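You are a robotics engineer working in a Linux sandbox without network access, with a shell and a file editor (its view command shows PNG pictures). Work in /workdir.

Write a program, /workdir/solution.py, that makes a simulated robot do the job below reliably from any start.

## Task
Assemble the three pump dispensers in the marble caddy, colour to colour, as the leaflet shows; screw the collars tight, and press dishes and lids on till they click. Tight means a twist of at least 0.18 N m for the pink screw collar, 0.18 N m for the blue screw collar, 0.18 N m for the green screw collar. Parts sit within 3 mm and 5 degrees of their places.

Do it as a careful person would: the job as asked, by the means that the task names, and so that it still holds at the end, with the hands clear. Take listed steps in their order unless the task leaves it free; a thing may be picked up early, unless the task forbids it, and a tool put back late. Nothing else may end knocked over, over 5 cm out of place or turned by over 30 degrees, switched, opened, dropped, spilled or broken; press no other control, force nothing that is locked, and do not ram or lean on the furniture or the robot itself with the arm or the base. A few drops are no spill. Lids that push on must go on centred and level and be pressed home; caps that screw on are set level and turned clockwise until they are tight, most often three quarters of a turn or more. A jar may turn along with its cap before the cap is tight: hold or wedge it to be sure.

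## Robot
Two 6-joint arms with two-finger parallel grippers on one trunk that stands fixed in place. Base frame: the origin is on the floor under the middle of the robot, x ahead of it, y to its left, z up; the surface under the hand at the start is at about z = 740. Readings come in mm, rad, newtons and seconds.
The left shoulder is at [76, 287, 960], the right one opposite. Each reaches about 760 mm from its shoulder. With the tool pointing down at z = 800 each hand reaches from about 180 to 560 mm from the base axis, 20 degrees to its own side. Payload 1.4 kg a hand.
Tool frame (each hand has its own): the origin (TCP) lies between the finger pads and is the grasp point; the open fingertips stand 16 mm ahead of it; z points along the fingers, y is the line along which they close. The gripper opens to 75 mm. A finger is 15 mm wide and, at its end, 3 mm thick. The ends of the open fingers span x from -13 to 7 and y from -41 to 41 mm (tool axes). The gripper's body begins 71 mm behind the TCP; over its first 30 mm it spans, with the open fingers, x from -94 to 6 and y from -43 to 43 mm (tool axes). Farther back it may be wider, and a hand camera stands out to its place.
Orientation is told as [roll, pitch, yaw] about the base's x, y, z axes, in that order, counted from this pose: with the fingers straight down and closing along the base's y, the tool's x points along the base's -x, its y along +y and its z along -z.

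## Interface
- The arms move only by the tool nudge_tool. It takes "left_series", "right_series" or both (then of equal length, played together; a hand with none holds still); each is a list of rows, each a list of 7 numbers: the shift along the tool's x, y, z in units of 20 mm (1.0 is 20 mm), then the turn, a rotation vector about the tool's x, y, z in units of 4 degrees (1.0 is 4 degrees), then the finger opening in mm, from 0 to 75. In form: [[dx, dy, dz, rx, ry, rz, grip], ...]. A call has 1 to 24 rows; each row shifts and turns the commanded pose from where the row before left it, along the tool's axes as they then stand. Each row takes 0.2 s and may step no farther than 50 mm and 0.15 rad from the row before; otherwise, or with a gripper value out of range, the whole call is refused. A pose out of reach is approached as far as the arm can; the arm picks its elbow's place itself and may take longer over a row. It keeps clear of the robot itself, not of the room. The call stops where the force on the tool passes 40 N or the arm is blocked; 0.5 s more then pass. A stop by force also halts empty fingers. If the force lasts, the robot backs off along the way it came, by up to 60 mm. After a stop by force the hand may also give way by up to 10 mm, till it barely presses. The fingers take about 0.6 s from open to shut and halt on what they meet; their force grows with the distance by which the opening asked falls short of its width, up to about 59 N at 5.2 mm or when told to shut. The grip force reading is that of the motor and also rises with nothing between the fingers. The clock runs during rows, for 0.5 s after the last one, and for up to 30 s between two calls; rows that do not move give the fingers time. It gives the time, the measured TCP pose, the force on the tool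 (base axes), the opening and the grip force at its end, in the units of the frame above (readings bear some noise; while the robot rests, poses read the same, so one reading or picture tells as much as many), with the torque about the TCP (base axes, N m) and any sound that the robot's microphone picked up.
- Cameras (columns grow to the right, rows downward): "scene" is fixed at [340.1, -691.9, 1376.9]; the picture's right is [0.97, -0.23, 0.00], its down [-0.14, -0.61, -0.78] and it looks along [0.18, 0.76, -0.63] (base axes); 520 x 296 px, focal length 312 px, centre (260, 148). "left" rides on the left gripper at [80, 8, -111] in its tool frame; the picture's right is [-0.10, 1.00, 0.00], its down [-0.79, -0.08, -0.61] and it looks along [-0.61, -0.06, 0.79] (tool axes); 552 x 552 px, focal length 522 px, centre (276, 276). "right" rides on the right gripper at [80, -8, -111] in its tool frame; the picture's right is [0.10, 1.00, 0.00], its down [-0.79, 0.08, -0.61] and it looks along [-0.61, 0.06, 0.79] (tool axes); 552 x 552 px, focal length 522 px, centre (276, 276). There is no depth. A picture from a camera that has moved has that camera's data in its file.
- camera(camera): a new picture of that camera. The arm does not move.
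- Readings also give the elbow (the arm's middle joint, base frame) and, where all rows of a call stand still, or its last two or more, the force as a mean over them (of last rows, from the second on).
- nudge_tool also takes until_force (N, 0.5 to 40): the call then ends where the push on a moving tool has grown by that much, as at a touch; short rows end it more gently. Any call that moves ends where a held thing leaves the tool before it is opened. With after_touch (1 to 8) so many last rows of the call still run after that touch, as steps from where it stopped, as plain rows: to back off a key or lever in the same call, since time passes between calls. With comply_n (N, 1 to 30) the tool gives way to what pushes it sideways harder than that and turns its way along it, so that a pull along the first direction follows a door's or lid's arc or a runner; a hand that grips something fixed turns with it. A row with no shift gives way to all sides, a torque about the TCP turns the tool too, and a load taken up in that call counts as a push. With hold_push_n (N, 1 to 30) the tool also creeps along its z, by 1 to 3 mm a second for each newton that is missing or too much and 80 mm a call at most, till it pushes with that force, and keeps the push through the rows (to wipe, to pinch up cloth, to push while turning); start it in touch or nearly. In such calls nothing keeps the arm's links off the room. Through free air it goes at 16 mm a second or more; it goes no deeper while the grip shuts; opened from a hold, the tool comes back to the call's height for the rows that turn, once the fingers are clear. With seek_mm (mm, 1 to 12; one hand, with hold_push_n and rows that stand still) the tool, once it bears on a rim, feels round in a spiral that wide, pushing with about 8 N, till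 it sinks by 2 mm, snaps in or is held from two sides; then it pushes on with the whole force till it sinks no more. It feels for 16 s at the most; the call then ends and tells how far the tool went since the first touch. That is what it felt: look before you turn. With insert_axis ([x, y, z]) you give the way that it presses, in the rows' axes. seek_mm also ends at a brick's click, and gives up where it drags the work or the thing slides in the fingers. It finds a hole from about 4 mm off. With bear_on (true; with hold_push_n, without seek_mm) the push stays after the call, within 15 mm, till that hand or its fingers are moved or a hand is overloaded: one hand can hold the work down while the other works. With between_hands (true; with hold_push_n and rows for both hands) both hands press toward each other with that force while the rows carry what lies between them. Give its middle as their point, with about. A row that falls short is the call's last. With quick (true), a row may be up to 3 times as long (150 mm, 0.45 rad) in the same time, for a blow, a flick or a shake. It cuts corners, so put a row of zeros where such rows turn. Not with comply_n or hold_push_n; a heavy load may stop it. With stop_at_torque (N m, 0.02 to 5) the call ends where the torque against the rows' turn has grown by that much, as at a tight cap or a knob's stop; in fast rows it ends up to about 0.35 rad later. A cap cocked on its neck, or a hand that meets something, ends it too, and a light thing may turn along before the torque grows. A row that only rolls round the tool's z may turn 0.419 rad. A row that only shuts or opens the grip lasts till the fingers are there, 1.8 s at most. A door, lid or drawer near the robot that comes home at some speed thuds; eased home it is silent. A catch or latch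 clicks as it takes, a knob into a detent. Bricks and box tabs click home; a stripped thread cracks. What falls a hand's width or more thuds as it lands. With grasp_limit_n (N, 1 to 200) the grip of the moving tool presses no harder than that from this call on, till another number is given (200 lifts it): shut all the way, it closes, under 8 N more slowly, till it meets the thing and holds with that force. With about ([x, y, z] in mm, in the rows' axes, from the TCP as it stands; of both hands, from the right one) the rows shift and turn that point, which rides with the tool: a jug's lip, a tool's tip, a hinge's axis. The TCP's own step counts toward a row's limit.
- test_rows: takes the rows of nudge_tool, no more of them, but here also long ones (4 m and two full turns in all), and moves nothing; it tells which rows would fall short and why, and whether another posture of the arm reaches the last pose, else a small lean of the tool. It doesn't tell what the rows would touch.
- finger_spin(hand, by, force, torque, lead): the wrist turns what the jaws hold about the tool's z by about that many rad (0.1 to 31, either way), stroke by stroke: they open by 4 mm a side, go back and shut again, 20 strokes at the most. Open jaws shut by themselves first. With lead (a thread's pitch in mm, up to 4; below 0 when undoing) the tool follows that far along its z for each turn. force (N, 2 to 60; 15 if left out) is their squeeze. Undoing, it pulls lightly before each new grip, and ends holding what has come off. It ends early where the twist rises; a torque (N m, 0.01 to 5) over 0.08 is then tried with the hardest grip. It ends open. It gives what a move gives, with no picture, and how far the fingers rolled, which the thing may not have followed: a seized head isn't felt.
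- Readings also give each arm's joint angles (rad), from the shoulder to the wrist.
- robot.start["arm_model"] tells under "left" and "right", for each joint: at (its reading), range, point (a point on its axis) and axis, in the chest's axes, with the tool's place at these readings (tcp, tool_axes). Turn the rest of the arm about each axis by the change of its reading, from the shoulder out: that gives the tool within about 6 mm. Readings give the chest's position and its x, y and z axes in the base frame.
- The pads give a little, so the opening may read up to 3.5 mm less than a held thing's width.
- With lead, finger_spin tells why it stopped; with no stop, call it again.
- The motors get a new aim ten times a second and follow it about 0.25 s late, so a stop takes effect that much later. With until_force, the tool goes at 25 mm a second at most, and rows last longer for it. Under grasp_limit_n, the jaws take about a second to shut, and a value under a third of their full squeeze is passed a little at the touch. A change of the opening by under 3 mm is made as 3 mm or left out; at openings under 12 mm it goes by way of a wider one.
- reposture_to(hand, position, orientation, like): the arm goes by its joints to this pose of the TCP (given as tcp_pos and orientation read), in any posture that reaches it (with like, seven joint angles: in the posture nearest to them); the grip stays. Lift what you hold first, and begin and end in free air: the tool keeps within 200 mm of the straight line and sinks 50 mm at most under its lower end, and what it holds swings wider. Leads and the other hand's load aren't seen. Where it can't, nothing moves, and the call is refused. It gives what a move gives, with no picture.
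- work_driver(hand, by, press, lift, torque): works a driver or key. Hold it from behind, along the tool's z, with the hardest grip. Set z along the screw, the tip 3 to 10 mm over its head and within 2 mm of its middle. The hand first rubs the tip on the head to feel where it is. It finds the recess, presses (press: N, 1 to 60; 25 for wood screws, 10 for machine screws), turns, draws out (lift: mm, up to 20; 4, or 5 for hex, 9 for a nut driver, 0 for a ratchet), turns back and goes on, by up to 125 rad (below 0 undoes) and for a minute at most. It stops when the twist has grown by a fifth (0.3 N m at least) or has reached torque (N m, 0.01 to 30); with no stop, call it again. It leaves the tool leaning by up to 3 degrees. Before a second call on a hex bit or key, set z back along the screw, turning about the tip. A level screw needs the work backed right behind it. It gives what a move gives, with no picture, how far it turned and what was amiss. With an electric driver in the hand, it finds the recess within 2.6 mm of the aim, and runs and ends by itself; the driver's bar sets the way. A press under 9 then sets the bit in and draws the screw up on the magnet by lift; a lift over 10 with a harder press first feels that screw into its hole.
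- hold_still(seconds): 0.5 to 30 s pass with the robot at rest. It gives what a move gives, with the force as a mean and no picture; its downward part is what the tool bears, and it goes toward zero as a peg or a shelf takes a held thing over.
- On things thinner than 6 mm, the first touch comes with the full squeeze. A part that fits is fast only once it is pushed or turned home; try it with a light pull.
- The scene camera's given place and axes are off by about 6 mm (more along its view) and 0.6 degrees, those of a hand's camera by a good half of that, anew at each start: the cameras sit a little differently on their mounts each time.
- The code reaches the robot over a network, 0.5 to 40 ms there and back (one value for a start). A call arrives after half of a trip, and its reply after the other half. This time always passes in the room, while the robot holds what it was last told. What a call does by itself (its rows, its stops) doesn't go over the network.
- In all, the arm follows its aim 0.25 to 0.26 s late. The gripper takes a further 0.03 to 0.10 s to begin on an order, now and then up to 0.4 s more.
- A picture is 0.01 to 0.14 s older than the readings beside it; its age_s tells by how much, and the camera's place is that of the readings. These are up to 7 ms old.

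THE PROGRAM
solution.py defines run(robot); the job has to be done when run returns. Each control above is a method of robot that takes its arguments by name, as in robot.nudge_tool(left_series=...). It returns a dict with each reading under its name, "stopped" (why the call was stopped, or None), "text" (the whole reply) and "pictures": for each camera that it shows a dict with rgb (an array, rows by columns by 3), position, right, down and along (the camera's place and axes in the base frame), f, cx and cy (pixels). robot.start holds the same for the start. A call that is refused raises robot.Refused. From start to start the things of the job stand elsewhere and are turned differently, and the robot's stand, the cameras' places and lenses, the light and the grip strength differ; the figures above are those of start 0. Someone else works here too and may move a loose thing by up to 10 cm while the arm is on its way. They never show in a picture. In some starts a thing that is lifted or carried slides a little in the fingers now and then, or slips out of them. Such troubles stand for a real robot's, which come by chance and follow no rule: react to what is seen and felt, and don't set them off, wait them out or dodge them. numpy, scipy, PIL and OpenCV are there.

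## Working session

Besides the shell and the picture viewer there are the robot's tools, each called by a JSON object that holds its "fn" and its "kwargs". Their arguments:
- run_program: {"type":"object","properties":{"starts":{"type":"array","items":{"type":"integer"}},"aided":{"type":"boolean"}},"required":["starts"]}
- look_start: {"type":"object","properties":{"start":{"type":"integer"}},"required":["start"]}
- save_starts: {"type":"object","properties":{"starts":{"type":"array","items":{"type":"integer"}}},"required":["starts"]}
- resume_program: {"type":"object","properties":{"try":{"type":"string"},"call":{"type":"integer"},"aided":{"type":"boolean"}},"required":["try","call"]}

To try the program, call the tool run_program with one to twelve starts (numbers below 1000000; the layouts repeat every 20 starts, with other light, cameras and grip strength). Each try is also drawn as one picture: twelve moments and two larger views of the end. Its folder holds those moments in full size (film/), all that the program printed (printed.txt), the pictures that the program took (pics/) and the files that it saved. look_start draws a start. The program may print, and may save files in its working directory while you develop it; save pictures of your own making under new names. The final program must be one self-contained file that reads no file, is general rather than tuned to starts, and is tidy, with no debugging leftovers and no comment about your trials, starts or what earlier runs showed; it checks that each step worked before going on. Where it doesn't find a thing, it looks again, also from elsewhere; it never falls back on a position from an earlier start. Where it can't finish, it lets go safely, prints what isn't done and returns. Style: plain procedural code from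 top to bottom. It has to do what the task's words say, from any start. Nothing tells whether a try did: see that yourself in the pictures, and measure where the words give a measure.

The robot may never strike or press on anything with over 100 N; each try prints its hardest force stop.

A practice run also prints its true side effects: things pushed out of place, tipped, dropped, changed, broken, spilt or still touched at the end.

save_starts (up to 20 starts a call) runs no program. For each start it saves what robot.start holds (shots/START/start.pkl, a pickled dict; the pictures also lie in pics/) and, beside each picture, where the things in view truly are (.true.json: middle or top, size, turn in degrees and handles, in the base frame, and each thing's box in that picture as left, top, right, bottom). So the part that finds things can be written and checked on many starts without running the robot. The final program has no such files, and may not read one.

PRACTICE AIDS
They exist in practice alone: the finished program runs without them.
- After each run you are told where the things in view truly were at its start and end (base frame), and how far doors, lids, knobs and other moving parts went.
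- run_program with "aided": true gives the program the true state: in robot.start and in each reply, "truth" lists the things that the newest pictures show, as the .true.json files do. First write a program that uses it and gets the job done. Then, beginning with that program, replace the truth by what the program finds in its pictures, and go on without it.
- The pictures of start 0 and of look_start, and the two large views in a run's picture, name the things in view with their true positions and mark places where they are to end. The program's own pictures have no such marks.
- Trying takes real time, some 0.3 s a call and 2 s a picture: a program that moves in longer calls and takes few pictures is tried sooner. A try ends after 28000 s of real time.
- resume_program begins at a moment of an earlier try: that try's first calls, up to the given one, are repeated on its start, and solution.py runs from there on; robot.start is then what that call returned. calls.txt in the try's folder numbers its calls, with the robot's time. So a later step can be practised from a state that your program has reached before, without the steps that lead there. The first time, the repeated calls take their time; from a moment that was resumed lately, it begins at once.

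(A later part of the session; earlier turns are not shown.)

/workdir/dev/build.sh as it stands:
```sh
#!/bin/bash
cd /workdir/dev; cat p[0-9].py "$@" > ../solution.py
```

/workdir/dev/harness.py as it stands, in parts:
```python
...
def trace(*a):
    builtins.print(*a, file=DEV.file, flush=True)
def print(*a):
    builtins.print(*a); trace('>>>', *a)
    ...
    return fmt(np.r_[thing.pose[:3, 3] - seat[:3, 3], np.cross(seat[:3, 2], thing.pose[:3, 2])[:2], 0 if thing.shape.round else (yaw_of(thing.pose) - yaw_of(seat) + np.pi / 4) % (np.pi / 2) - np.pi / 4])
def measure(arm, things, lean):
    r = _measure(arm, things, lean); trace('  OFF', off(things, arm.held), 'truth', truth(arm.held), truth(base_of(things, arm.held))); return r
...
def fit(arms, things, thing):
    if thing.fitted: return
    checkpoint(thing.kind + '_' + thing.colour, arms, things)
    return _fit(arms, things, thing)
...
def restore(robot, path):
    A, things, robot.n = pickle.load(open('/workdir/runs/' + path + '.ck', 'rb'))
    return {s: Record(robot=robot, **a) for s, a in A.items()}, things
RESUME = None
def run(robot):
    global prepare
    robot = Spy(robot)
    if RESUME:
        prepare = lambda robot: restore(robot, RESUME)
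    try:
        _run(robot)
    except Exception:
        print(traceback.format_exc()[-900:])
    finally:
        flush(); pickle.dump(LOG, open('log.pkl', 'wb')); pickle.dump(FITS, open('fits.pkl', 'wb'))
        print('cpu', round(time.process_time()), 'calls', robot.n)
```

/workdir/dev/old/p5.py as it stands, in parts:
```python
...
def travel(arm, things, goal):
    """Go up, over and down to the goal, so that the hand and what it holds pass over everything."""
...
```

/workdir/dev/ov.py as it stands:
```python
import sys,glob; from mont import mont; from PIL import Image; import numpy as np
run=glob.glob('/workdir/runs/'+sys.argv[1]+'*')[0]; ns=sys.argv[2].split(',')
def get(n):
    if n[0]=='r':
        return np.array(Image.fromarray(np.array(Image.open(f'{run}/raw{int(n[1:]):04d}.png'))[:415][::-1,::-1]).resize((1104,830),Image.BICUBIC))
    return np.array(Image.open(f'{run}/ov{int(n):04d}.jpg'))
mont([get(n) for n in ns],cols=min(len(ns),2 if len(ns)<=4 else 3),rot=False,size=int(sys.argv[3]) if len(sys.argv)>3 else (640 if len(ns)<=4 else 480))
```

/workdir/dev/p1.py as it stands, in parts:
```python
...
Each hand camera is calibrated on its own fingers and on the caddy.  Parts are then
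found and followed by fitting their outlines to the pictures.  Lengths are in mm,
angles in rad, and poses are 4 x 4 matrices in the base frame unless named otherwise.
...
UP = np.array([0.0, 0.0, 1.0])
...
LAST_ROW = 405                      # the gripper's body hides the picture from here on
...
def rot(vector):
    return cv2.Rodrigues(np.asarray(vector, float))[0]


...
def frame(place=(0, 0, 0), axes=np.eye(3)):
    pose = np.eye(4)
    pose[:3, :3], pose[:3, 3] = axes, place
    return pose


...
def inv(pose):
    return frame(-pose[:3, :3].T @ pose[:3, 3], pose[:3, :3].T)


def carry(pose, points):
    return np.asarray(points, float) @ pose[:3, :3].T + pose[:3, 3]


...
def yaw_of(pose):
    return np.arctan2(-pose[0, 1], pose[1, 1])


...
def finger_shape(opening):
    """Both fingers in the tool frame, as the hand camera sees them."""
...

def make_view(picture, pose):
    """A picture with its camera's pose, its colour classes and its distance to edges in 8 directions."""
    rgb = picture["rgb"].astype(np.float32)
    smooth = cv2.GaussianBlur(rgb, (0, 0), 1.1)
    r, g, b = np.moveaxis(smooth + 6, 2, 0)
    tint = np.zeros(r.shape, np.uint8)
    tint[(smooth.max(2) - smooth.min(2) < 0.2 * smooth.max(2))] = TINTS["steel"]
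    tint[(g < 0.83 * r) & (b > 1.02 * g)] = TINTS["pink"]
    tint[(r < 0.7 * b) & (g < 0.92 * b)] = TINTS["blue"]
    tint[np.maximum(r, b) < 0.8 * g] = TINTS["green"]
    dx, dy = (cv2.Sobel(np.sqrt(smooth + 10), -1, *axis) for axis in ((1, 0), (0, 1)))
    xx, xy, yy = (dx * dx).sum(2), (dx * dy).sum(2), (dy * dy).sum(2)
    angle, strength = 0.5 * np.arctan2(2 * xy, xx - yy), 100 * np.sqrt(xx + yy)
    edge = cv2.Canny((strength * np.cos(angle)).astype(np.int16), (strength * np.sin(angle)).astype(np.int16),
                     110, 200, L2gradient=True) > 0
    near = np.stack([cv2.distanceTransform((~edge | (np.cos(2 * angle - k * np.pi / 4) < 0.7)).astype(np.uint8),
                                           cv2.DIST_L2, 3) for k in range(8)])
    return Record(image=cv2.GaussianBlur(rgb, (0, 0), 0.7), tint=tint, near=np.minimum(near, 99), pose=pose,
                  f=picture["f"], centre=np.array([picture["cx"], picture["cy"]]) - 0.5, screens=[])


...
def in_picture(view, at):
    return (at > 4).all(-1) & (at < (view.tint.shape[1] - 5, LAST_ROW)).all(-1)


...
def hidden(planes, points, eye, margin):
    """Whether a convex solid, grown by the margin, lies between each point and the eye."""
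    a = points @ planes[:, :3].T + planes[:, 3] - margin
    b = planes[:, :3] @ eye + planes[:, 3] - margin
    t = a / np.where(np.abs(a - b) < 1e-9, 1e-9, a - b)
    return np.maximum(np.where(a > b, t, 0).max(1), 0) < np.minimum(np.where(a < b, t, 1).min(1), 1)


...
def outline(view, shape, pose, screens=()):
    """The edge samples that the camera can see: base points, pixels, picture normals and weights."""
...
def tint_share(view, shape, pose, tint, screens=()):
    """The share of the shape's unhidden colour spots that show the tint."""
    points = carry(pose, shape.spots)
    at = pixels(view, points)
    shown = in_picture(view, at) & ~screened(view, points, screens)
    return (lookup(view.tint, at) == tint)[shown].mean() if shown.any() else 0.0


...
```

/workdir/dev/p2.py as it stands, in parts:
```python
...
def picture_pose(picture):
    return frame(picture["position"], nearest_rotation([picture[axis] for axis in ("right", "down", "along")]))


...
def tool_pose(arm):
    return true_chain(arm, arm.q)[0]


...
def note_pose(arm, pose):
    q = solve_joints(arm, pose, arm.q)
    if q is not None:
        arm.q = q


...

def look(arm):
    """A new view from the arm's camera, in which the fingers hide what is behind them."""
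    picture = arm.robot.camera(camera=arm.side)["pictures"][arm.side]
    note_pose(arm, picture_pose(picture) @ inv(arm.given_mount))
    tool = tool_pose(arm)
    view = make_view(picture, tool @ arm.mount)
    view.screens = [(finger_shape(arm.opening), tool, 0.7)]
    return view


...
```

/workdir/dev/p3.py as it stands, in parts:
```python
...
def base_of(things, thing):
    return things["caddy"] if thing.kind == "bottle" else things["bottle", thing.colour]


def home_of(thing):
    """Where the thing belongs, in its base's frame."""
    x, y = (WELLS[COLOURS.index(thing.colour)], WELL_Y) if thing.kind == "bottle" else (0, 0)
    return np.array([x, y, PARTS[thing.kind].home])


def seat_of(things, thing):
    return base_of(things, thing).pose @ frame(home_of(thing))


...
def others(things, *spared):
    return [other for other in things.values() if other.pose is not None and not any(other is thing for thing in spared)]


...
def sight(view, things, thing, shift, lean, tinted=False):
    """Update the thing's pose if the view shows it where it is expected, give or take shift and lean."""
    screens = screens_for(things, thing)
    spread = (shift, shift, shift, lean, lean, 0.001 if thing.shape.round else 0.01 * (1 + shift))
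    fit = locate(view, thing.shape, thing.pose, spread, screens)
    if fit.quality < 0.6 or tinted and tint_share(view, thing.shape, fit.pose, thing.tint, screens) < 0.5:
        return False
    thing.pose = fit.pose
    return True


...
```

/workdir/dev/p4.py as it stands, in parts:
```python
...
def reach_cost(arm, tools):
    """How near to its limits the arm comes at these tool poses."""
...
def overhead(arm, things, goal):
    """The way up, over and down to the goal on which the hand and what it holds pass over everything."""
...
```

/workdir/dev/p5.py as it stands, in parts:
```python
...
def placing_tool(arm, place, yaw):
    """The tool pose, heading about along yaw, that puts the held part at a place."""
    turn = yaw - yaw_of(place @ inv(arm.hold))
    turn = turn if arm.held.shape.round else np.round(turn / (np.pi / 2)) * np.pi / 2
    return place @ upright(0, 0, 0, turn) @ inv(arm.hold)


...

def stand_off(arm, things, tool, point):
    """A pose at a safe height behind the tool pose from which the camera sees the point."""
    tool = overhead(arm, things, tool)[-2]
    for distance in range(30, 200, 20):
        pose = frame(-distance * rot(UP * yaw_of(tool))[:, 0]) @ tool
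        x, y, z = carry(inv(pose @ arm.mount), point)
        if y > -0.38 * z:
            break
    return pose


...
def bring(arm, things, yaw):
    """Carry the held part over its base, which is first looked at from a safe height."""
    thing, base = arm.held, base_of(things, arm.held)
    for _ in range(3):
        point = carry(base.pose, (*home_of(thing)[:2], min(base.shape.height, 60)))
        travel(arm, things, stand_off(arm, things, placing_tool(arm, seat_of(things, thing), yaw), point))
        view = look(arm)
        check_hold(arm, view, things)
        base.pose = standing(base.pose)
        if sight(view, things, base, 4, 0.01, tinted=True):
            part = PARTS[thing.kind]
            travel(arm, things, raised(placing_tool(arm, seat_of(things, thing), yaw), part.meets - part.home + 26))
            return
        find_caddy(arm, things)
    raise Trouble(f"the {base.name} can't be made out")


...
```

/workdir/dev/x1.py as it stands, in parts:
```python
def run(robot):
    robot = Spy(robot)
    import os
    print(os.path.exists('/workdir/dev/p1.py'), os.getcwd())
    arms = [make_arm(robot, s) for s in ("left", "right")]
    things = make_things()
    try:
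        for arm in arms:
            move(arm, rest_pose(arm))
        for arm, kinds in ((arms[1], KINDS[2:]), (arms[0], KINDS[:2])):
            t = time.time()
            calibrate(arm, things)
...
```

```bash
cd /workdir; cut -c1-190 runs/017_start0/trace.txt | head -190
```

```text
 #6 t=9 tool [401.7 -35.4 907.3] open 75.0
     spot caddy (np.float64(0.83), 250, array([486.48,  45.87, 735.98]), -88) 1.0s
 #8 t=13 tool [450.58 -23.55 835.54] open 75.0
 #10 t=14 tool [474.89  -6.85 821.49] open 75.0
 #12 t=16 tool [457.24   6.45 844.93] open 75.0
 #14 t=18 tool [434.88  23.6  815.04] open 75.0
 #16 t=20 tool [432.76  44.43 840.3 ] open 75.0
 #18 t=22 tool [437.94  54.17 814.92] open 75.0
 #20 t=24 tool [404.72   6.3  898.57] open 75.0
CALIBRATED right [1.4 -1.6 -2.4 | 0.1 -0.1 -0.0] [ 0.13 -1.02  0.56 -0.24 -0.62  1.06] [482.21  44.14 740.  ] -89.52951530107417 ([483.0, 40.0, 753.0], -90.0, 0)
 #23 t=29 tool [ 340.03 -269.38  951.19] open 75.0
     spot pink collar (np.float64(0.83), 52, array([ 366.71, -163.47,  748.54]), 0) 0.3s
     spot blue collar (np.float64(0.9), 64, array([ 363.38, -238.54,  747.8 ]), 0) 0.5s
     spot green collar (np.float64(0.88), 51, array([ 359.49, -314.13,  748.02]), 0) 0.5s
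     spot pink dish (np.float64(0.82), 29, array([ 444.92, -167.55,  748.58]), 0) 0.6s
     spot blue dish (np.float64(0.8), 31, array([ 437.75, -317.81,  748.34]), 0) 0.5s
     spot green dish (np.float64(0.74), 27, array([ 441.18, -242.7 ,  748.71]), 0) 0.4s
     spot pink lid (np.float64(0.98), 25, array([ 514.86, -321.57,  750.22]), 0) 0.4s
     spot blue lid (np.float64(1.0), 33, array([ 521.83, -171.87,  750.49]), 0) 0.5s
     spot green lid (np.float64(1.0), 33, array([ 518.49, -246.74,  750.17]), 0) 0.4s
 #28 t=40 tool [399.55  69.24 902.72] open 75.0
 #30 t=42 tool [436.25  80.19 836.39] open 75.0
 #32 t=44 tool [476.63  92.79 820.4 ] open 75.0
 #34 t=46 tool [472.73  82.37 850.13] open 75.0
 #36 t=48 tool [431.74  51.77 817.34] open 75.0
 #38 t=50 tool [441.93  10.23 837.2 ] open 75.0
 #40 t=52 tool [442.33  46.78 858.45] open 75.0
 #42 t=54 tool [441.33  36.59 816.31] open 75.0
CALIBRATED left [-1.7 -2.7 -1.0 | -0.2 -0.0 0.1] [ 0.05 -0.53  0.47 -0.01  0.8   1.24] [482.31  39.55 740.  ] -89.78459147929821 ([483.0, 40.0, 753.0], -90.0, 0)
 #45 t=59 tool [344.7  270.06 952.03] open 75.0
     spot pink bottle (np.float64(0.95), 90, array([491.71, 344.63, 749.71]), 72) 1.0s
     spot blue bottle (np.float64(0.91), 116, array([468.89, 273.34, 748.75]), 72) 1.1s
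     spot green bottle (np.float64(1.0), 54, array([516.4 , 416.52, 748.59]), 72) 1.0s
     spot pink core (np.float64(0.85), 44, array([363.9 , 306.94, 750.68]), 0) 0.5s
     spot blue core None 0.5s
     spot green core (np.float64(0.78), 49, array([388.01, 379.2 , 749.92]), 0) 0.4s
 #47 t=66 tool [327.69 371.3  952.52] open 75.0
     spot blue core (np.float64(0.78), 37, array([411.95, 451.69, 750.02]), 0) 0.5s
CHECKPOINT bottle_green 48
PLAN left green bottle {'cost': 8.8, 'tilt': 30.0, 'swing': 0.0, 'pick_yaw': -18.2, 'place_yaw': 0.2}
 #50 t=73 tool [511.74 416.99 865.44] open 70.0
     green bottle ok q 0.69 n 84 tint 1.00 [-1.0 -0.7 1.3 | -0.1 -0.2 -0.9]
 #52 t=75 tool [511.41 418.8  835.49] open 70.0
     green bottle ok q 0.80 n 157 tint 1.00 [0.4 1.4 -0.0 | 0.7 -0.6 1.3]
 #54 t=77 tool [510.89 417.86 814.76] open 70.0
     green bottle ok q 0.82 n 190 tint 1.00 [-0.3 -1.0 0.0 | 0.7 -0.4 -0.1]
  grip 47.5 35.5 part in tool [ 0.3  -0.85  0.03]
 #56 t=79 tool [511.53 417.05 813.96] open 47.5
     green bottle ok q 0.91 n 189 tint 1.00 [0.5 -0.1 0.6 | -0.2 0.0 0.0]
 #58 t=81 tool [507.91 415.14 847.82] open 47.5
     green bottle ok q 0.88 n 186 tint 1.00 [-0.2 -0.5 0.0 | -0.4 0.1 -0.5]
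 #60 t=87 tool [370.84 -29.37 925.48] open 47.5
     green bottle ok q 0.90 n 191 tint 1.00 [0.0 0.3 -0.1 | 0.3 0.1 0.3]
     caddy ok q 1.00 n 110 tint 1.00 [-0.1 -0.3 0.0 | -0.1 0.1 0.1]
 #63 t=92 tool [482.62 -28.16 837.61] open 47.5
     green bottle ok q 0.83 n 180 tint 1.00 [-0.1 0.1 0.0 | 0.1 0.1 0.1]
     caddy ok q 1.00 n 62 tint 0.00 [0.4 1.2 -0.0 | 0.0 0.1 -0.1]
  OFF [0.7 -0.3 26.0 | 0.3 -0.4 0.2] truth ([487.0, -29.0, 815.0], -90.0, 0) ([483.0, 40.0, 753.0], -90.0, 0)
  push 3.0 rows 14 F [0.2, -0.7, -0.3] T [0.06, -0.03, -0.03] yaw -0
 #65 t=95 tool [482.82 -26.59 811.58] open 47.5
     green bottle ok q 0.84 n 141 tint 1.00 [0.5 0.2 -0.0 | 0.2 -0.3 0.2]
     caddy ok q 0.98 n 118 tint 1.00 [0.4 0.5 -0.2 | -0.1 -0.1 0.1]
  OFF [0.5 0.8 0.0 | 0.4 -0.3 0.2] truth ([487.0, -28.0, 789.0], -90.0, 0) ([483.0, 40.0, 753.0], -90.0, 0)
 #68 t=98 tool [480.26 -24.53 824.86] open 61.5
     caddy ok q 0.95 n 90 tint 0.00 [-0.4 -0.4 0.7 | 0.1 0.1 -0.0]
     green bottle ok q 0.80 n 153 tint 1.00 [0.7 0.7 -0.3 | 0.4 -0.6 0.0]
  INSPECT [0.7 0.7 -0.3 | 0.4 -0.6 0.2] truth ([487.0, -28.0, 789.0], -90.0, 0) ([483.0, 40.0, 753.0], -90.0, 0)
CHECKPOINT bottle_blue 68
PLAN left blue bottle {'cost': 9.2, 'tilt': 25.0, 'swing': 0.0, 'pick_yaw': -18.2, 'place_yaw': -89.7}
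 #70 t=102 tool [467.08 274.7  869.42] open 70.5
     blue bottle ok q 0.79 n 90 tint 1.00 [-0.3 -1.2 -0.2 | 0.2 -0.2 -0.1]
 #72 t=105 tool [465.53 273.48 835.95] open 70.5
     blue bottle ok q 0.77 n 153 tint 1.00 [-0.3 -0.5 0.0 | 0.2 -0.3 0.0]
 #74 t=107 tool [464.45 272.74 812.83] open 70.5
     blue bottle ok q 0.81 n 191 tint 1.00 [-0.1 -0.0 -0.2 | 0.4 -0.2 0.1]
  grip 47.5 34.4 part in tool [ 0.08 -0.25 -0.76]
 #76 t=109 tool [464.21 272.75 811.51] open 47.5
     blue bottle ok q 0.87 n 187 tint 1.00 [-0.2 0.3 0.4 | 0.0 -0.0 -0.0]
 #78 t=112 tool [459.81 272.14 847.99] open 47.5
     blue bottle ok q 0.87 n 187 tint 1.00 [0.0 -0.1 -0.0 | -0.1 0.0 -0.0]
 #80 t=116 tool [488.43 135.   926.13] open 47.5
     blue bottle ok q 0.90 n 191 tint 0.88 [-0.1 -0.1 0.1 | -0.1 0.0 -0.1]
     caddy ok q 1.00 n 45 tint 1.00 [-0.8 -2.0 -0.2 | 0.0 -0.0 -0.4]
 #83 t=121 tool [487.84  41.56 835.33] open 47.5
     blue bottle ok q 0.88 n 187 tint 0.88 [0.1 0.2 0.1 | 0.1 -0.1 0.1]
     caddy ok q 1.00 n 92 tint 1.00 [-0.2 0.3 -0.7 | -0.0 0.0 0.2]
  OFF [2.4 -1.2 25.3 | 0.3 -0.3 -0.2] truth ([489.0, 39.0, 814.0], 180.0, 0) ([483.0, 40.0, 753.0], -90.0, 0)
 #85 t=124 tool [486.04  43.77 833.58] open 47.5
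     blue bottle ok q 0.90 n 191 tint 0.88 [0.1 0.0 -0.0 | 0.0 -0.0 0.1]
     caddy ok q 1.00 n 88 tint 1.00 [0.9 1.2 -0.1 | -0.1 0.0 0.2]
  OFF [-0.8 -0.3 23.7 | 0.3 0.2 0.1] truth ([486.0, 40.0, 813.0], 180.0, 1) ([483.0, 40.0, 753.0], -90.0, 0)
  push 3.0 rows 13 F [-2.3, 0.9, 4.5] T [0.04, 0.0, 0.01] yaw -90
 #87 t=127 tool [486.84  43.09 824.31] open 47.5
     blue bottle ok q 0.88 n 161 tint 0.88 [-0.0 -0.3 0.0 | -0.3 0.0 0.0]
     caddy ok q 1.00 n 92 tint 1.00 [-0.5 -0.7 -0.8 | 0.0 0.3 -0.1]
  OFF [0.6 -1.3 15.3 | -0.7 -0.2 0.4] truth ([488.0, 39.0, 804.0], -180.0, 0) ([483.0, 40.0, 753.0], -90.0, 0)
  push 6.0 rows 13 F [-0.8, 0.9, 0.7] T [0.02, 0.01, 0.01] yaw -90
 #89 t=131 tool [486.18  42.73 810.51] open 47.5
     blue bottle ok q 0.88 n 152 tint 0.88 [0.0 -0.1 0.1 | -0.2 -0.0 -0.0]
     caddy ok q 0.89 n 92 tint 1.00 [-0.7 -0.6 0.9 | -0.0 -0.1 -0.0]
  OFF [0.2 -0.4 0.7 | -0.2 0.3 0.1] truth ([488.0, 40.0, 789.0], 180.0, 1) ([483.0, 40.0, 753.0], -90.0, 0)
 #92 t=134 tool [484.28  42.53 824.14] open 61.5
     caddy ok q 0.98 n 115 tint 1.00 [0.1 -0.3 0.3 | 0.0 0.0 -0.0]
     blue bottle ok q 0.78 n 151 tint 1.00 [0.3 -0.5 -0.4 | -0.5 -0.5 -0.1]
  INSPECT [0.3 -0.5 0.3 | -0.5 -0.5 0.0] truth ([487.0, 40.0, 789.0], 180.0, 0) ([483.0, 40.0, 753.0], -90.0, 0)
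CHECKPOINT bottle_pink 92
PLAN left pink bottle {'cost': 8.5, 'tilt': 25.0, 'swing': 0.0, 'pick_yaw': -18.1, 'place_yaw': -89.9}
 #94 t=138 tool [492.13 346.47 874.52] open 70.5
     pink bottle ok q 0.69 n 83 tint 1.00 [0.2 -0.7 -0.7 | 0.0 -0.1 -0.3]
 #96 t=141 tool [488.16 346.32 833.74] open 70.5
     pink bottle ok q 0.76 n 154 tint 1.00 [0.0 -0.3 0.1 | 0.3 -0.4 0.0]
 #98 t=143 tool [486.86 344.79 812.97] open 70.5
     pink bottle ok q 0.82 n 193 tint 1.00 [-0.1 -0.4 0.2 | 0.5 -0.3 0.3]
  grip 47.5 34.8 part in tool [-1.44 -0.42 -0.85]
 #100 t=144 tool [487.69 344.52 812.51] open 47.5
     pink bottle ok q 0.88 n 188 tint 1.00 [-0.4 0.4 -0.2 | 0.1 0.0 0.1]
 #102 t=147 tool [482.92 343.77 848.59] open 47.5
     pink bottle ok q 0.87 n 184 tint 1.00 [0.0 0.1 -0.0 | 0.1 0.0 0.1]
 #104 t=151 tool [489.46 201.52 925.09] open 47.5
     pink bottle ok q 0.91 n 192 tint 0.88 [-0.4 -0.1 0.1 | -0.2 0.3 -0.4]
     caddy FAIL q 0.95 n 13 tint 0.00 [0.4 0.5 0.2 | 0.0 0.0 -0.4]
 #106 t=155 tool [388.81  85.16 948.19] open 47.5
     spot caddy None 0.8s
 #108 t=158 tool [378.19 191.39 949.96] open 47.5
     spot caddy (np.float64(0.82), 93, array([484.69,  39.51, 737.92]), -90) 1.5s
 #110 t=163 tool [488.09 201.59 921.31] open 47.5
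     pink bottle ok q 0.92 n 193 tint 0.88 [0.0 0.1 0.0 | -0.0 0.0 0.0]
     caddy FAIL q 1.00 n 15 tint 0.00 [-0.9 1.6 1.8 | 0.1 0.0 0.5]
 #112 t=167 tool [393.72  86.39 947.85] open 47.5
     spot caddy None 1.1s
 #114 t=170 tool [380.29 193.01 949.38] open 47.5
     spot caddy (np.float64(0.87), 109, array([484.62,  38.86, 737.97]), -90) 1.6s
 #116 t=176 tool [487.78 198.93 921.69] open 47.5
     pink bottle ok q 0.89 n 187 tint 0.88 [-0.1 0.2 -0.0 | 0.1 0.0 -0.2]
     caddy FAIL q 0.91 n 15 tint 0.00 [-0.2 1.2 2.5 | 0.1 0.0 0.8]
 #118 t=179 tool [395.48  85.04 948.01] open 47.5
     spot caddy (np.float64(0.87), 108, array([481.93,  39.28, 739.94]), -90) 1.1s
>>> the caddy can't be made out; trying again
 #121 t=185 tool [484.48 203.27 919.88] open 47.5
     pink bottle ok q 0.90 n 188 tint 0.88 [-0.1 0.2 -0.0 | 0.2 0.1 -0.0]
     caddy FAIL q 1.00 n 31 tint 0.00 [1.1 1.1 1.8 | 0.1 0.0 0.1]
 #123 t=188 tool [392.94  87.25 945.46] open 47.5
     spot caddy (np.float64(0.87), 108, array([482.35,  39.54, 739.81]), -90) 1.1s
 #125 t=193 tool [485.68 201.54 919.21] open 47.5
     pink bottle ok q 0.89 n 189 tint 0.88 [0.0 0.1 -0.0 | 0.0 -0.0 0.1]
     caddy FAIL q 1.00 n 24 tint 0.00 [1.3 0.8 2.2 | 0.1 0.0 0.2]
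 #127 t=197 tool [393.16  83.54 950.45] open 47.5
     spot caddy (np.float64(0.85), 103, array([481.83,  39.25, 739.53]), -90) 1.1s
 #129 t=201 tool [485.56 202.84 917.38] open 47.5
     pink bottle ok q 0.87 n 187 tint 0.88 [0.0 0.1 0.0 | 0.0 -0.0 0.0]
     caddy FAIL q 1.00 n 30 tint 0.00 [1.4 1.2 2.1 | 0.1 0.1 0.0]
 #131 t=205 tool [390.67  83.8  947.37] open 47.5
     spot caddy None 1.1s
 #133 t=209 tool [379.21 193.07 950.68] open 47.5
     spot caddy (np.float64(0.84), 101, array([484.83,  39.4 , 737.94]), -90) 1.7s
>>> the caddy can't be made out; trying again
 #136 t=215 tool [487.09 200.38 920.71] open 47.5
     pink bottle ok q 0.87 n 184 tint 0.88 [-0.0 -0.1 0.0 | -0.1 0.0 -0.1]
     caddy FAIL q 1.00 n 13 tint 0.00 [-0.7 1.7 1.7 | 0.1 0.0 0.7]
 #138 t=219 tool [393.4   86.67 947.17] open 47.5
     spot caddy None 1.1s
 #140 t=222 tool [381.47 190.19 950.87] open 47.5
     spot caddy (np.float64(0.88), 109, array([485.38,  37.85, 736.79]), -90) 1.5s
 #142 t=227 tool [488.19 199.83 922.14] open 47.5
     pink bottle ok q 0.88 n 186 tint 0.88 [-0.0 0.1 0.0 | 0.0 0.0 0.0]
     caddy FAIL q 0.94 n 13 tint 0.00 [-1.3 2.6 2.8 | 0.1 0.0 0.9]
 #144 t=231 tool [392.87  87.58 947.46] open 47.5
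     spot caddy (np.float64(0.88), 111, array([481.92,  39.45, 739.63]), -90) 1.1s
 #146 t=236 tool [487.1  200.63 918.33] open 47.5
     pink bottle ok q 0.88 n 187 tint 0.88 [0.0 0.2 -0.0 | 0.1 -0.0 0.0]
     caddy FAIL q 0.97 n 25 tint 0.00 [1.4 0.9 2.0 | 0.1 0.1 0.2]
 #148 t=239 tool [391.94  86.51 945.56] open 47.5
     spot caddy (np.float64(0.84), 100, array([482.23,  39.28, 739.72]), -90) 1.1s
>>> the caddy can't be made out; trying again
 #151 t=245 tool [488.61 202.1  919.83] open 47.5
     pink bottle ok q 0.88 n 186 tint 0.88 [0.0 0.1 -0.0 | 0.0 -0.0 0.1]
     caddy FAIL q 1.00 n 26 tint 0.00 [1.2 0.9 1.9 | 0.1 0.0 0.1]
 #153 t=249 tool [390.86  88.03 947.37] open 47.5
     spot caddy (np.float64(0.85), 100, array([482.09,  39.78, 739.72]), -90) 1.1s
 #155 t=253 tool [486.95 200.51 920.54] open 47.5
     pink bottle ok q 0.89 n 189 tint 0.88 [-0.0 0.1 0.0 | 0.0 -0.0 0.0]
     caddy FAIL q 1.00 n 19 tint 0.00 [1.2 0.8 2.2 | 0.1 0.0 0.1]
 #157 t=257 tool [391.56  87.01 948.38] open 47.5
     spot caddy (np.float64(0.88), 101, array([482.12,  39.5 , 739.82]), -90) 1.0s
 #159 t=262 tool [484.01 200.38 916.61] open 47.5
     pink bottle ok q 0.88 n 187 tint 0.88 [-0.1 0.1 0.0 | -0.0 0.1 -0.2]
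     caddy FAIL q 1.00 n 28 tint 0.00 [1.1 0.6 1.7 | 0.1 -0.0 0.1]
 #161 t=265 tool [393.86  87.06 948.84] open 47.5
     spot caddy None 1.1s
 #163 t=269 tool [377.67 191.28 950.59] open 47.5
```

```bash
cd /workdir && ./py - <<'E'
p=open('dev/p1.py').read()
p=p.replace('''    """The share of the shape's unhidden colour spots that show the tint."""''','''    """The share of the shape's unhidden colour spots that show the tint; 0.5 if all are hidden."""''')
p=p.replace("[shown].mean() if shown.any() else 0.0","[shown].mean() if shown.any() else 0.5")
open('dev/p1.py','w').write(p)
p=open('dev/p3.py').read()
p=p.replace('''    if fit.quality < 0.6 or tinted and tint_share(view, thing.shape, fit.pose, thing.tint, screens) < 0.5:
''','''    if fit.quality < 0.6 or fit.support < 20 or tinted and tint_share(view, thing.shape, fit.pose, thing.tint, screens) < 0.5:
''')
open('dev/p3.py','w').write(p)
p=open('dev/p5.py').read()
p=p.replace('''        point = carry(base.pose, (*home_of(thing)[:2], min(base.shape.height, 60)))
''','''        point = carry(base.pose, (*home_of(thing)[:2], min(base.shape.height - 40, 55)))
''')
p=p.replace("for distance in range(30, 200, 20):","for distance in range(30, 220, 20):")
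open('dev/p5.py','w').write(p)
E
cat > dev/res.sh <<'E'
#!/bin/bash
# usage: res.sh RUN NAME  -> builds a dev solution that resumes at that checkpoint; prints the call number
cd /workdir; dev/build.sh harness.py; R=$(basename runs/$1*); echo "RESUME = '$R/$2'" >> solution.py; echo $R; grep "CHECKPOINT $2" runs/$R/trace.txt
E
chmod +x dev/res.sh; dev/res.sh 017 bottle_pink
```

```text
017_start0
CHECKPOINT bottle_pink 92
```

{"fn": "resume_program", "kwargs": {"try": "017_start0", "call": 92, "aided": true}}

```text
start 0: the program ran to its end; ended at 308 s after 91 calls; force stops 0; side effects: pump bottle pink is still touched; picture: runs/018_start0/film.png
truly, at the start (base frame, mm): marble dispenser caddy middle [483.0, 40.0, 753.0], turned -90.0 degrees; pink square bottle middle [493.0, 342.0, 789.0], turned -108.0 degrees; pink pump core middle [365.0, 306.0, 795.0], turned -108.0 degrees; blue square bottle middle [469.0, 271.0, 789.0], turned -108.0 degrees; green square bottle middle [517.0, 414.0, 789.0], turned -108.0 degrees; pink screw collar middle [367.0, -167.0, 758.0], turned -93.0 degrees; steel pump dish middle [445.0, -171.0, 757.0], turned -93.0 degrees; pink dust lid middle [514.0, -325.0, 767.0], turned -93.0 degrees; blue screw collar middle [363.0, -242.0, 758.0], turned -93.0 degrees; steel pump dish middle [440.0, -246.0, 757.0], turned -93.0 degrees; blue dust lid middle [522.0, -175.0, 767.0], turned -93.0 degrees; green screw collar middle [358.0, -317.0, 758.0], turned -93.0 degrees; steel pump dish middle [436.0, -321.0, 757.0], turned -93.0 degrees; green dust lid middle [518.0, -250.0, 767.0], turned -93.0 degrees; right pump dispenser parts board middle [440.0, -246.0, 744.0], turned -93.0 degrees; left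 pump dispenser parts board middle [445.0, 358.0, 762.0], turned -108.0 degrees
truly, at the end (base frame, mm): marble dispenser caddy middle [483.0, 40.0, 753.0], turned -90.0 degrees; pink square bottle middle [380.0, 192.0, 929.0], turned -121.0 degrees; blue square bottle middle [487.0, 40.0, 789.0], turned 180.0 degrees; green square bottle middle [487.0, -28.0, 789.0], turned -90.0 degrees; pink screw collar middle [367.0, -167.0, 758.0], turned -93.0 degrees; steel pump dish middle [445.0, -171.0, 757.0], turned -93.0 degrees; pink dust lid middle [514.0, -325.0, 767.0], turned -93.0 degrees; blue screw collar middle [363.0, -242.0, 758.0], turned -93.0 degrees; steel pump dish middle [440.0, -246.0, 757.0], turned -93.0 degrees; blue dust lid middle [522.0, -175.0, 767.0], turned -93.0 degrees; green screw collar middle [358.0, -317.0, 758.0], turned -93.0 degrees; steel pump dish middle [436.0, -321.0, 757.0], turned -93.0 degrees; green dust lid middle [518.0, -250.0, 767.0], turned -93.0 degrees; left pump dispenser parts board middle [445.0, 358.0, 762.0], turned -108.0 degrees; right pump dispenser parts board middle [440.0, -246.0, 744.0], turned -93.0 degrees
the caddy can't be made out; trying again
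the caddy can't be made out; trying again
the caddy can't be made out; trying again
the caddy can't be made out; trying again
the caddy can't be made out; trying again
Traceback (most recent call last):
  File "solution.py", line 1289, in run
    _run(robot)
    ~~~~^^^^^^^
  File "solution.py", line 1183, in run
    fit(arms, things, things[kind, colour])
    ~~~^^^^^^^^^^^^^^^^^^^^^^^^^^^^^^^^^^^^
  File "solution.py", line 1275, in fit
    return _fit(arms, things, thing)
  File "solution.py", line 1165, in fit
    raise Trouble(f"the {thing.name} could not be fitted")
<run_path>.Trouble: the pink bottle could not be fitted

cpu 39 calls 183
```

```bash
cd /workdir && cut -c1-190 runs/018_start0/trace.txt | sed -n 12,24p; ./py dev/ov.py 018 104,106,108,110; ./py dev/ov.py 017 60,80,83,87 && cp /tmp/a.png /tmp/b.png;  ./py dev/ov.py 018 104,106,108,110
```

```text
 #102 t=147 tool [484.15 343.87 848.37] open 47.5
     pink bottle ok q 0.87 n 185 tint 1.00 [-0.0 0.1 -0.0 | 0.1 0.0 0.0]
 #104 t=151 tool [488.44 222.87 921.45] open 47.5
     pink bottle ok q 0.89 n 190 tint 0.88 [-0.5 0.1 0.1 | 0.0 0.4 -0.5]
     caddy FAIL q 0.00 n 0 tint 0.50 [0.0 0.0 0.0 | 0.0 0.0 0.0]
 #106 t=155 tool [389.8   84.13 950.78] open 47.5
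     spot caddy None 0.7s
 #108 t=158 tool [377.06 191.97 948.05] open 47.5
     spot caddy (np.float64(0.87), 94, array([485.37,  38.8 , 737.68]), -90) 1.5s
 #110 t=163 tool [489.99 240.45 919.59] open 47.5
     pink bottle ok q 0.89 n 188 tint 0.88 [-0.0 -0.0 -0.1 | -0.0 -0.0 -0.1]
     caddy FAIL q 0.00 n 0 tint 0.50 [0.0 0.0 0.0 | 0.0 0.0 0.0]
 #112 t=167 tool [393.4   87.03 947.32] open 47.5
```

View /tmp/a.png

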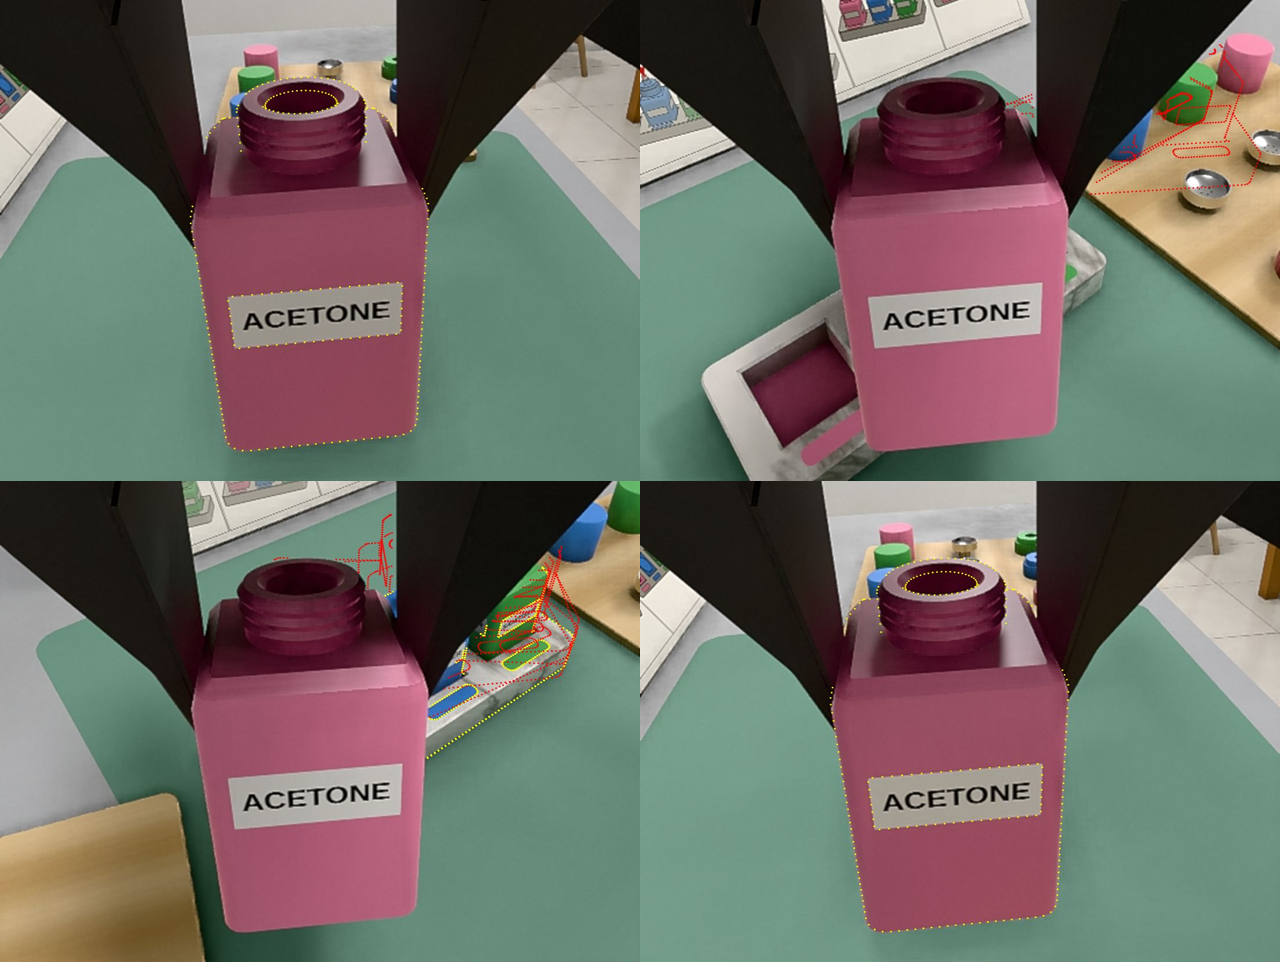

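View /tmp/b.png

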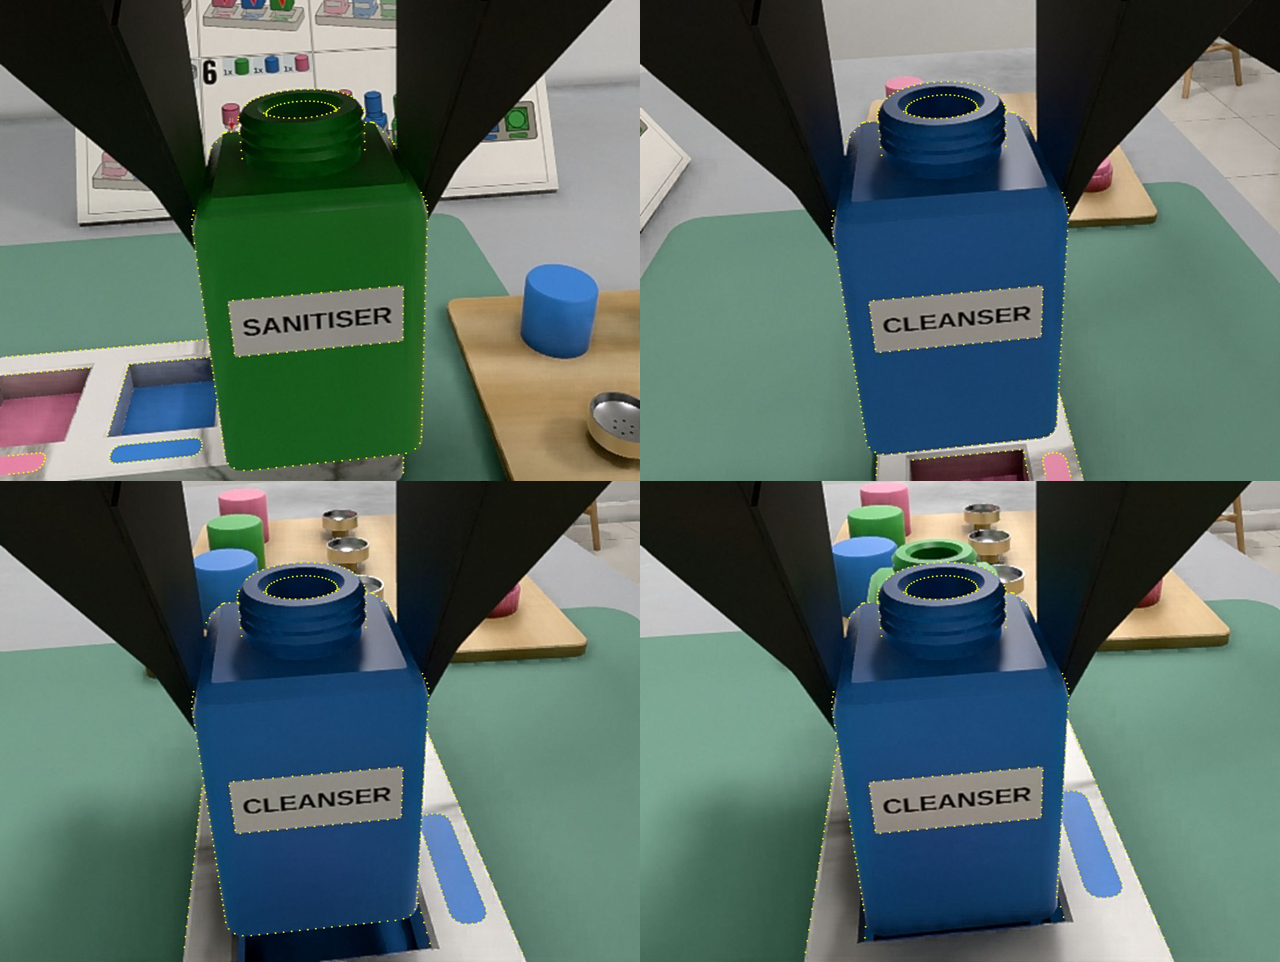

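```bash
cd /workdir && ./py - <<'E'
p=open('dev/p1.py').read()
p=p.replace('''def make_view(picture, pose):
    """A picture with its camera's pose, its colour classes and its distance to edges in 8 directions."""
    rgb = picture["rgb"].astype(np.float32)
''','''def develop(view, rgb):
    """Give a view its picture, the picture's colour classes and its distance to edges in 8 directions."""
    rgb = rgb.astype(np.float32)
''')
p=p.replace('''    return Record(image=cv2.GaussianBlur(rgb, (0, 0), 0.7), tint=tint, near=np.minimum(near, 99), pose=pose,
                  f=picture["f"], centre=np.array([picture["cx"], picture["cy"]]) - 0.5, screens=[])
''','''    view.image, view.tint, view.near = cv2.GaussianBlur(rgb, (0, 0), 0.7), tint, np.minimum(near, 99)
    return view
''')
p=p.replace("(at < (view.tint.shape[1] - 5, LAST_ROW))","(at < (2 * view.centre[0] - 4, LAST_ROW))")
open('dev/p1.py','w').write(p)
p=open('dev/p2.py').read()
p=p.replace('''def look(arm):
    """A new view from the arm's camera, in which the fingers hide what is behind them."""
    picture = arm.robot.camera(camera=arm.side)["pictures"][arm.side]
    note_pose(arm, picture_pose(picture) @ inv(arm.given_mount))
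    tool = tool_pose(arm)
    view = make_view(picture, tool @ arm.mount)
    view.screens = [(finger_shape(arm.opening), tool, 0.7)]
    return view
''','''def view_from(arm, tool):
    """The camera's view at a tool pose, in which the fingers hide what is behind them."""
    lens = arm.robot.start["pictures"][arm.side]
    return Record(pose=tool @ arm.mount, f=lens["f"], centre=np.array([lens["cx"], lens["cy"]]) - 0.5,
                  screens=[(finger_shape(arm.opening), tool, 0.7)])


def look(arm):
    picture = arm.robot.camera(camera=arm.side)["pictures"][arm.side]
    note_pose(arm, picture_pose(picture) @ inv(arm.given_mount))
    return develop(view_from(arm, tool_pose(arm)), picture["rgb"])
''')
open('dev/p2.py','w').write(p)
p=open('dev/p5.py').read()
a=p.index('def stand_off'); b=p.index('def measure')
p=p[:a]+'''def vantage(arm, things, tool):
    """A pose at a safe height near the tool pose from which the camera sees the base past the held part."""
    base, tool, options = base_of(things, arm.held), overhead(arm, things, tool)[-2], []
    screens = [(other.shape, other.pose, 0.3) for other in others(things, base, arm.held)]
    for back in range(0, 201, 40):
        for side in range(-80, 81, 40):
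            pose = frame(rot(UP * yaw_of(tool)) @ (-back, side, 0)) @ tool
            seen = outline(view_from(arm, pose), base.shape, base.pose, screens + [(arm.held.shape, pose @ arm.hold, 3)])
            options.append((min(seen[3].sum(), 140) - 0.2 * np.hypot(back, side), pose))
    poses = [pose for _, pose in sorted(options, key=lambda option: -option[0])]
    return next((pose for pose in poses if reach_cost(arm, [pose]) < np.inf), tool)


'''+p[b:]
p=p.replace('''        point = carry(base.pose, (*home_of(thing)[:2], min(base.shape.height - 40, 55)))
        travel(arm, things, stand_off(arm, things, placing_tool(arm, seat_of(things, thing), yaw), point))
''','''        travel(arm, things, vantage(arm, things, placing_tool(arm, seat_of(things, thing), yaw)))
''')
open('dev/p5.py','w').write(p)
p=open('dev/harness.py').read()
p=p.replace('''    return {s: Record(robot=robot, **a) for s, a in A.items()}, things''','''    robot.start = {**robot.start, 'pictures': pickle.load(open('/workdir/runs/' + path.split('/')[0] + '/lens.pkl', 'rb'))}
    return {s: Record(robot=robot, **a) for s, a in A.items()}, things''')
p=p.replace('''        prepare = lambda robot: restore(robot, RESUME)
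''','''        saved = restore(robot, RESUME)
        prepare = lambda robot: saved
    pickle.dump({s: {k: robot.start['pictures'][s][k] for k in ('f', 'cx', 'cy')} for s in ('left', 'right')}, open('lens.pkl', 'wb'))
''')
open('dev/harness.py','w').write(p)
import pickle
st=pickle.load(open('shots/0/start.pkl','rb'))
pickle.dump({s:{k:st['pictures'][s][k] for k in('f','cx','cy')} for s in('left','right')},open('runs/017_start0/lens.pkl','wb'))
L=pickle.load(open('runs/017_start0/log.pkl','rb'))
print({(k,p['f'],p['cx'],p['cy']) for n,kw,r in L for k,p in (r.get('pictures') or {}).items()}, [(st['pictures'][s]['f']) for s in('left','right')])
E
dev/res.sh 017 bottle_pink
```

```text
{('left', 522.0, 276.0, 276.0), ('right', 522.0, 276.0, 276.0)} [522.0, 522.0]
017_start0
CHECKPOINT bottle_pink 92
```

{"fn": "resume_program", "kwargs": {"try": "017_start0", "call": 92, "aided": true}}

```text
start 0: the program ran to its end; ended at 1108 s after 583 calls; force stops 0; side effects: none; picture: runs/019_start0/film.png
truly, at the start (base frame, mm): marble dispenser caddy middle [483.0, 40.0, 753.0], turned -90.0 degrees; pink square bottle middle [493.0, 342.0, 789.0], turned -108.0 degrees; pink pump core middle [365.0, 306.0, 795.0], turned -108.0 degrees; blue square bottle middle [469.0, 271.0, 789.0], turned -108.0 degrees; green square bottle middle [517.0, 414.0, 789.0], turned -108.0 degrees; pink screw collar middle [367.0, -167.0, 758.0], turned -93.0 degrees; steel pump dish middle [445.0, -171.0, 757.0], turned -93.0 degrees; pink dust lid middle [514.0, -325.0, 767.0], turned -93.0 degrees; blue screw collar middle [363.0, -242.0, 758.0], turned -93.0 degrees; steel pump dish middle [440.0, -246.0, 757.0], turned -93.0 degrees; blue dust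 lid middle [522.0, -175.0, 767.0], turned -93.0 degrees; green screw collar middle [358.0, -317.0, 758.0], turned -93.0 degrees; steel pump dish middle [436.0, -321.0, 757.0], turned -93.0 degrees; green dust lid middle [518.0, -250.0, 767.0], turned -93.0 degrees; right pump dispenser parts board middle [440.0, -246.0, 744.0], turned -93.0 degrees; left pump dispenser parts board middle [445.0, 358.0, 762.0], turned -108.0 degrees
truly, at the end (base frame, mm): marble dispenser caddy middle [483.0, 40.0, 753.0], turned -90.0 degrees; pink square bottle middle [487.0, 108.0, 789.0], turned 180.0 degrees; pink pump core middle [488.0, 108.0, 813.0], turned -136.0 degrees; blue square bottle middle [487.0, 40.0, 789.0], turned 180.0 degrees; blue pump core middle [488.0, 40.0, 813.0], turned -156.0 degrees; green square bottle middle [487.0, -28.0, 789.0], turned -90.0 degrees; green pump core middle [487.0, -28.0, 813.0], turned -158.0 degrees; pink dust lid middle [487.0, 108.0, 854.0], turned -46.0 degrees; blue dust lid middle [487.0, 40.0, 854.0], turned -69.0 degrees; green screw collar middle [487.0, -28.0, 831.0], turned -69.0 degrees; green dust lid middle [487.0, -28.0, 854.0], turned -67.0 degrees; left pump dispenser parts board middle [444.0, 358.0, 762.0], turned -108.0 degrees; right pump dispenser parts board middle [440.0, -246.0, 744.0], turned -93.0 degrees
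cpu 88 calls 675
```

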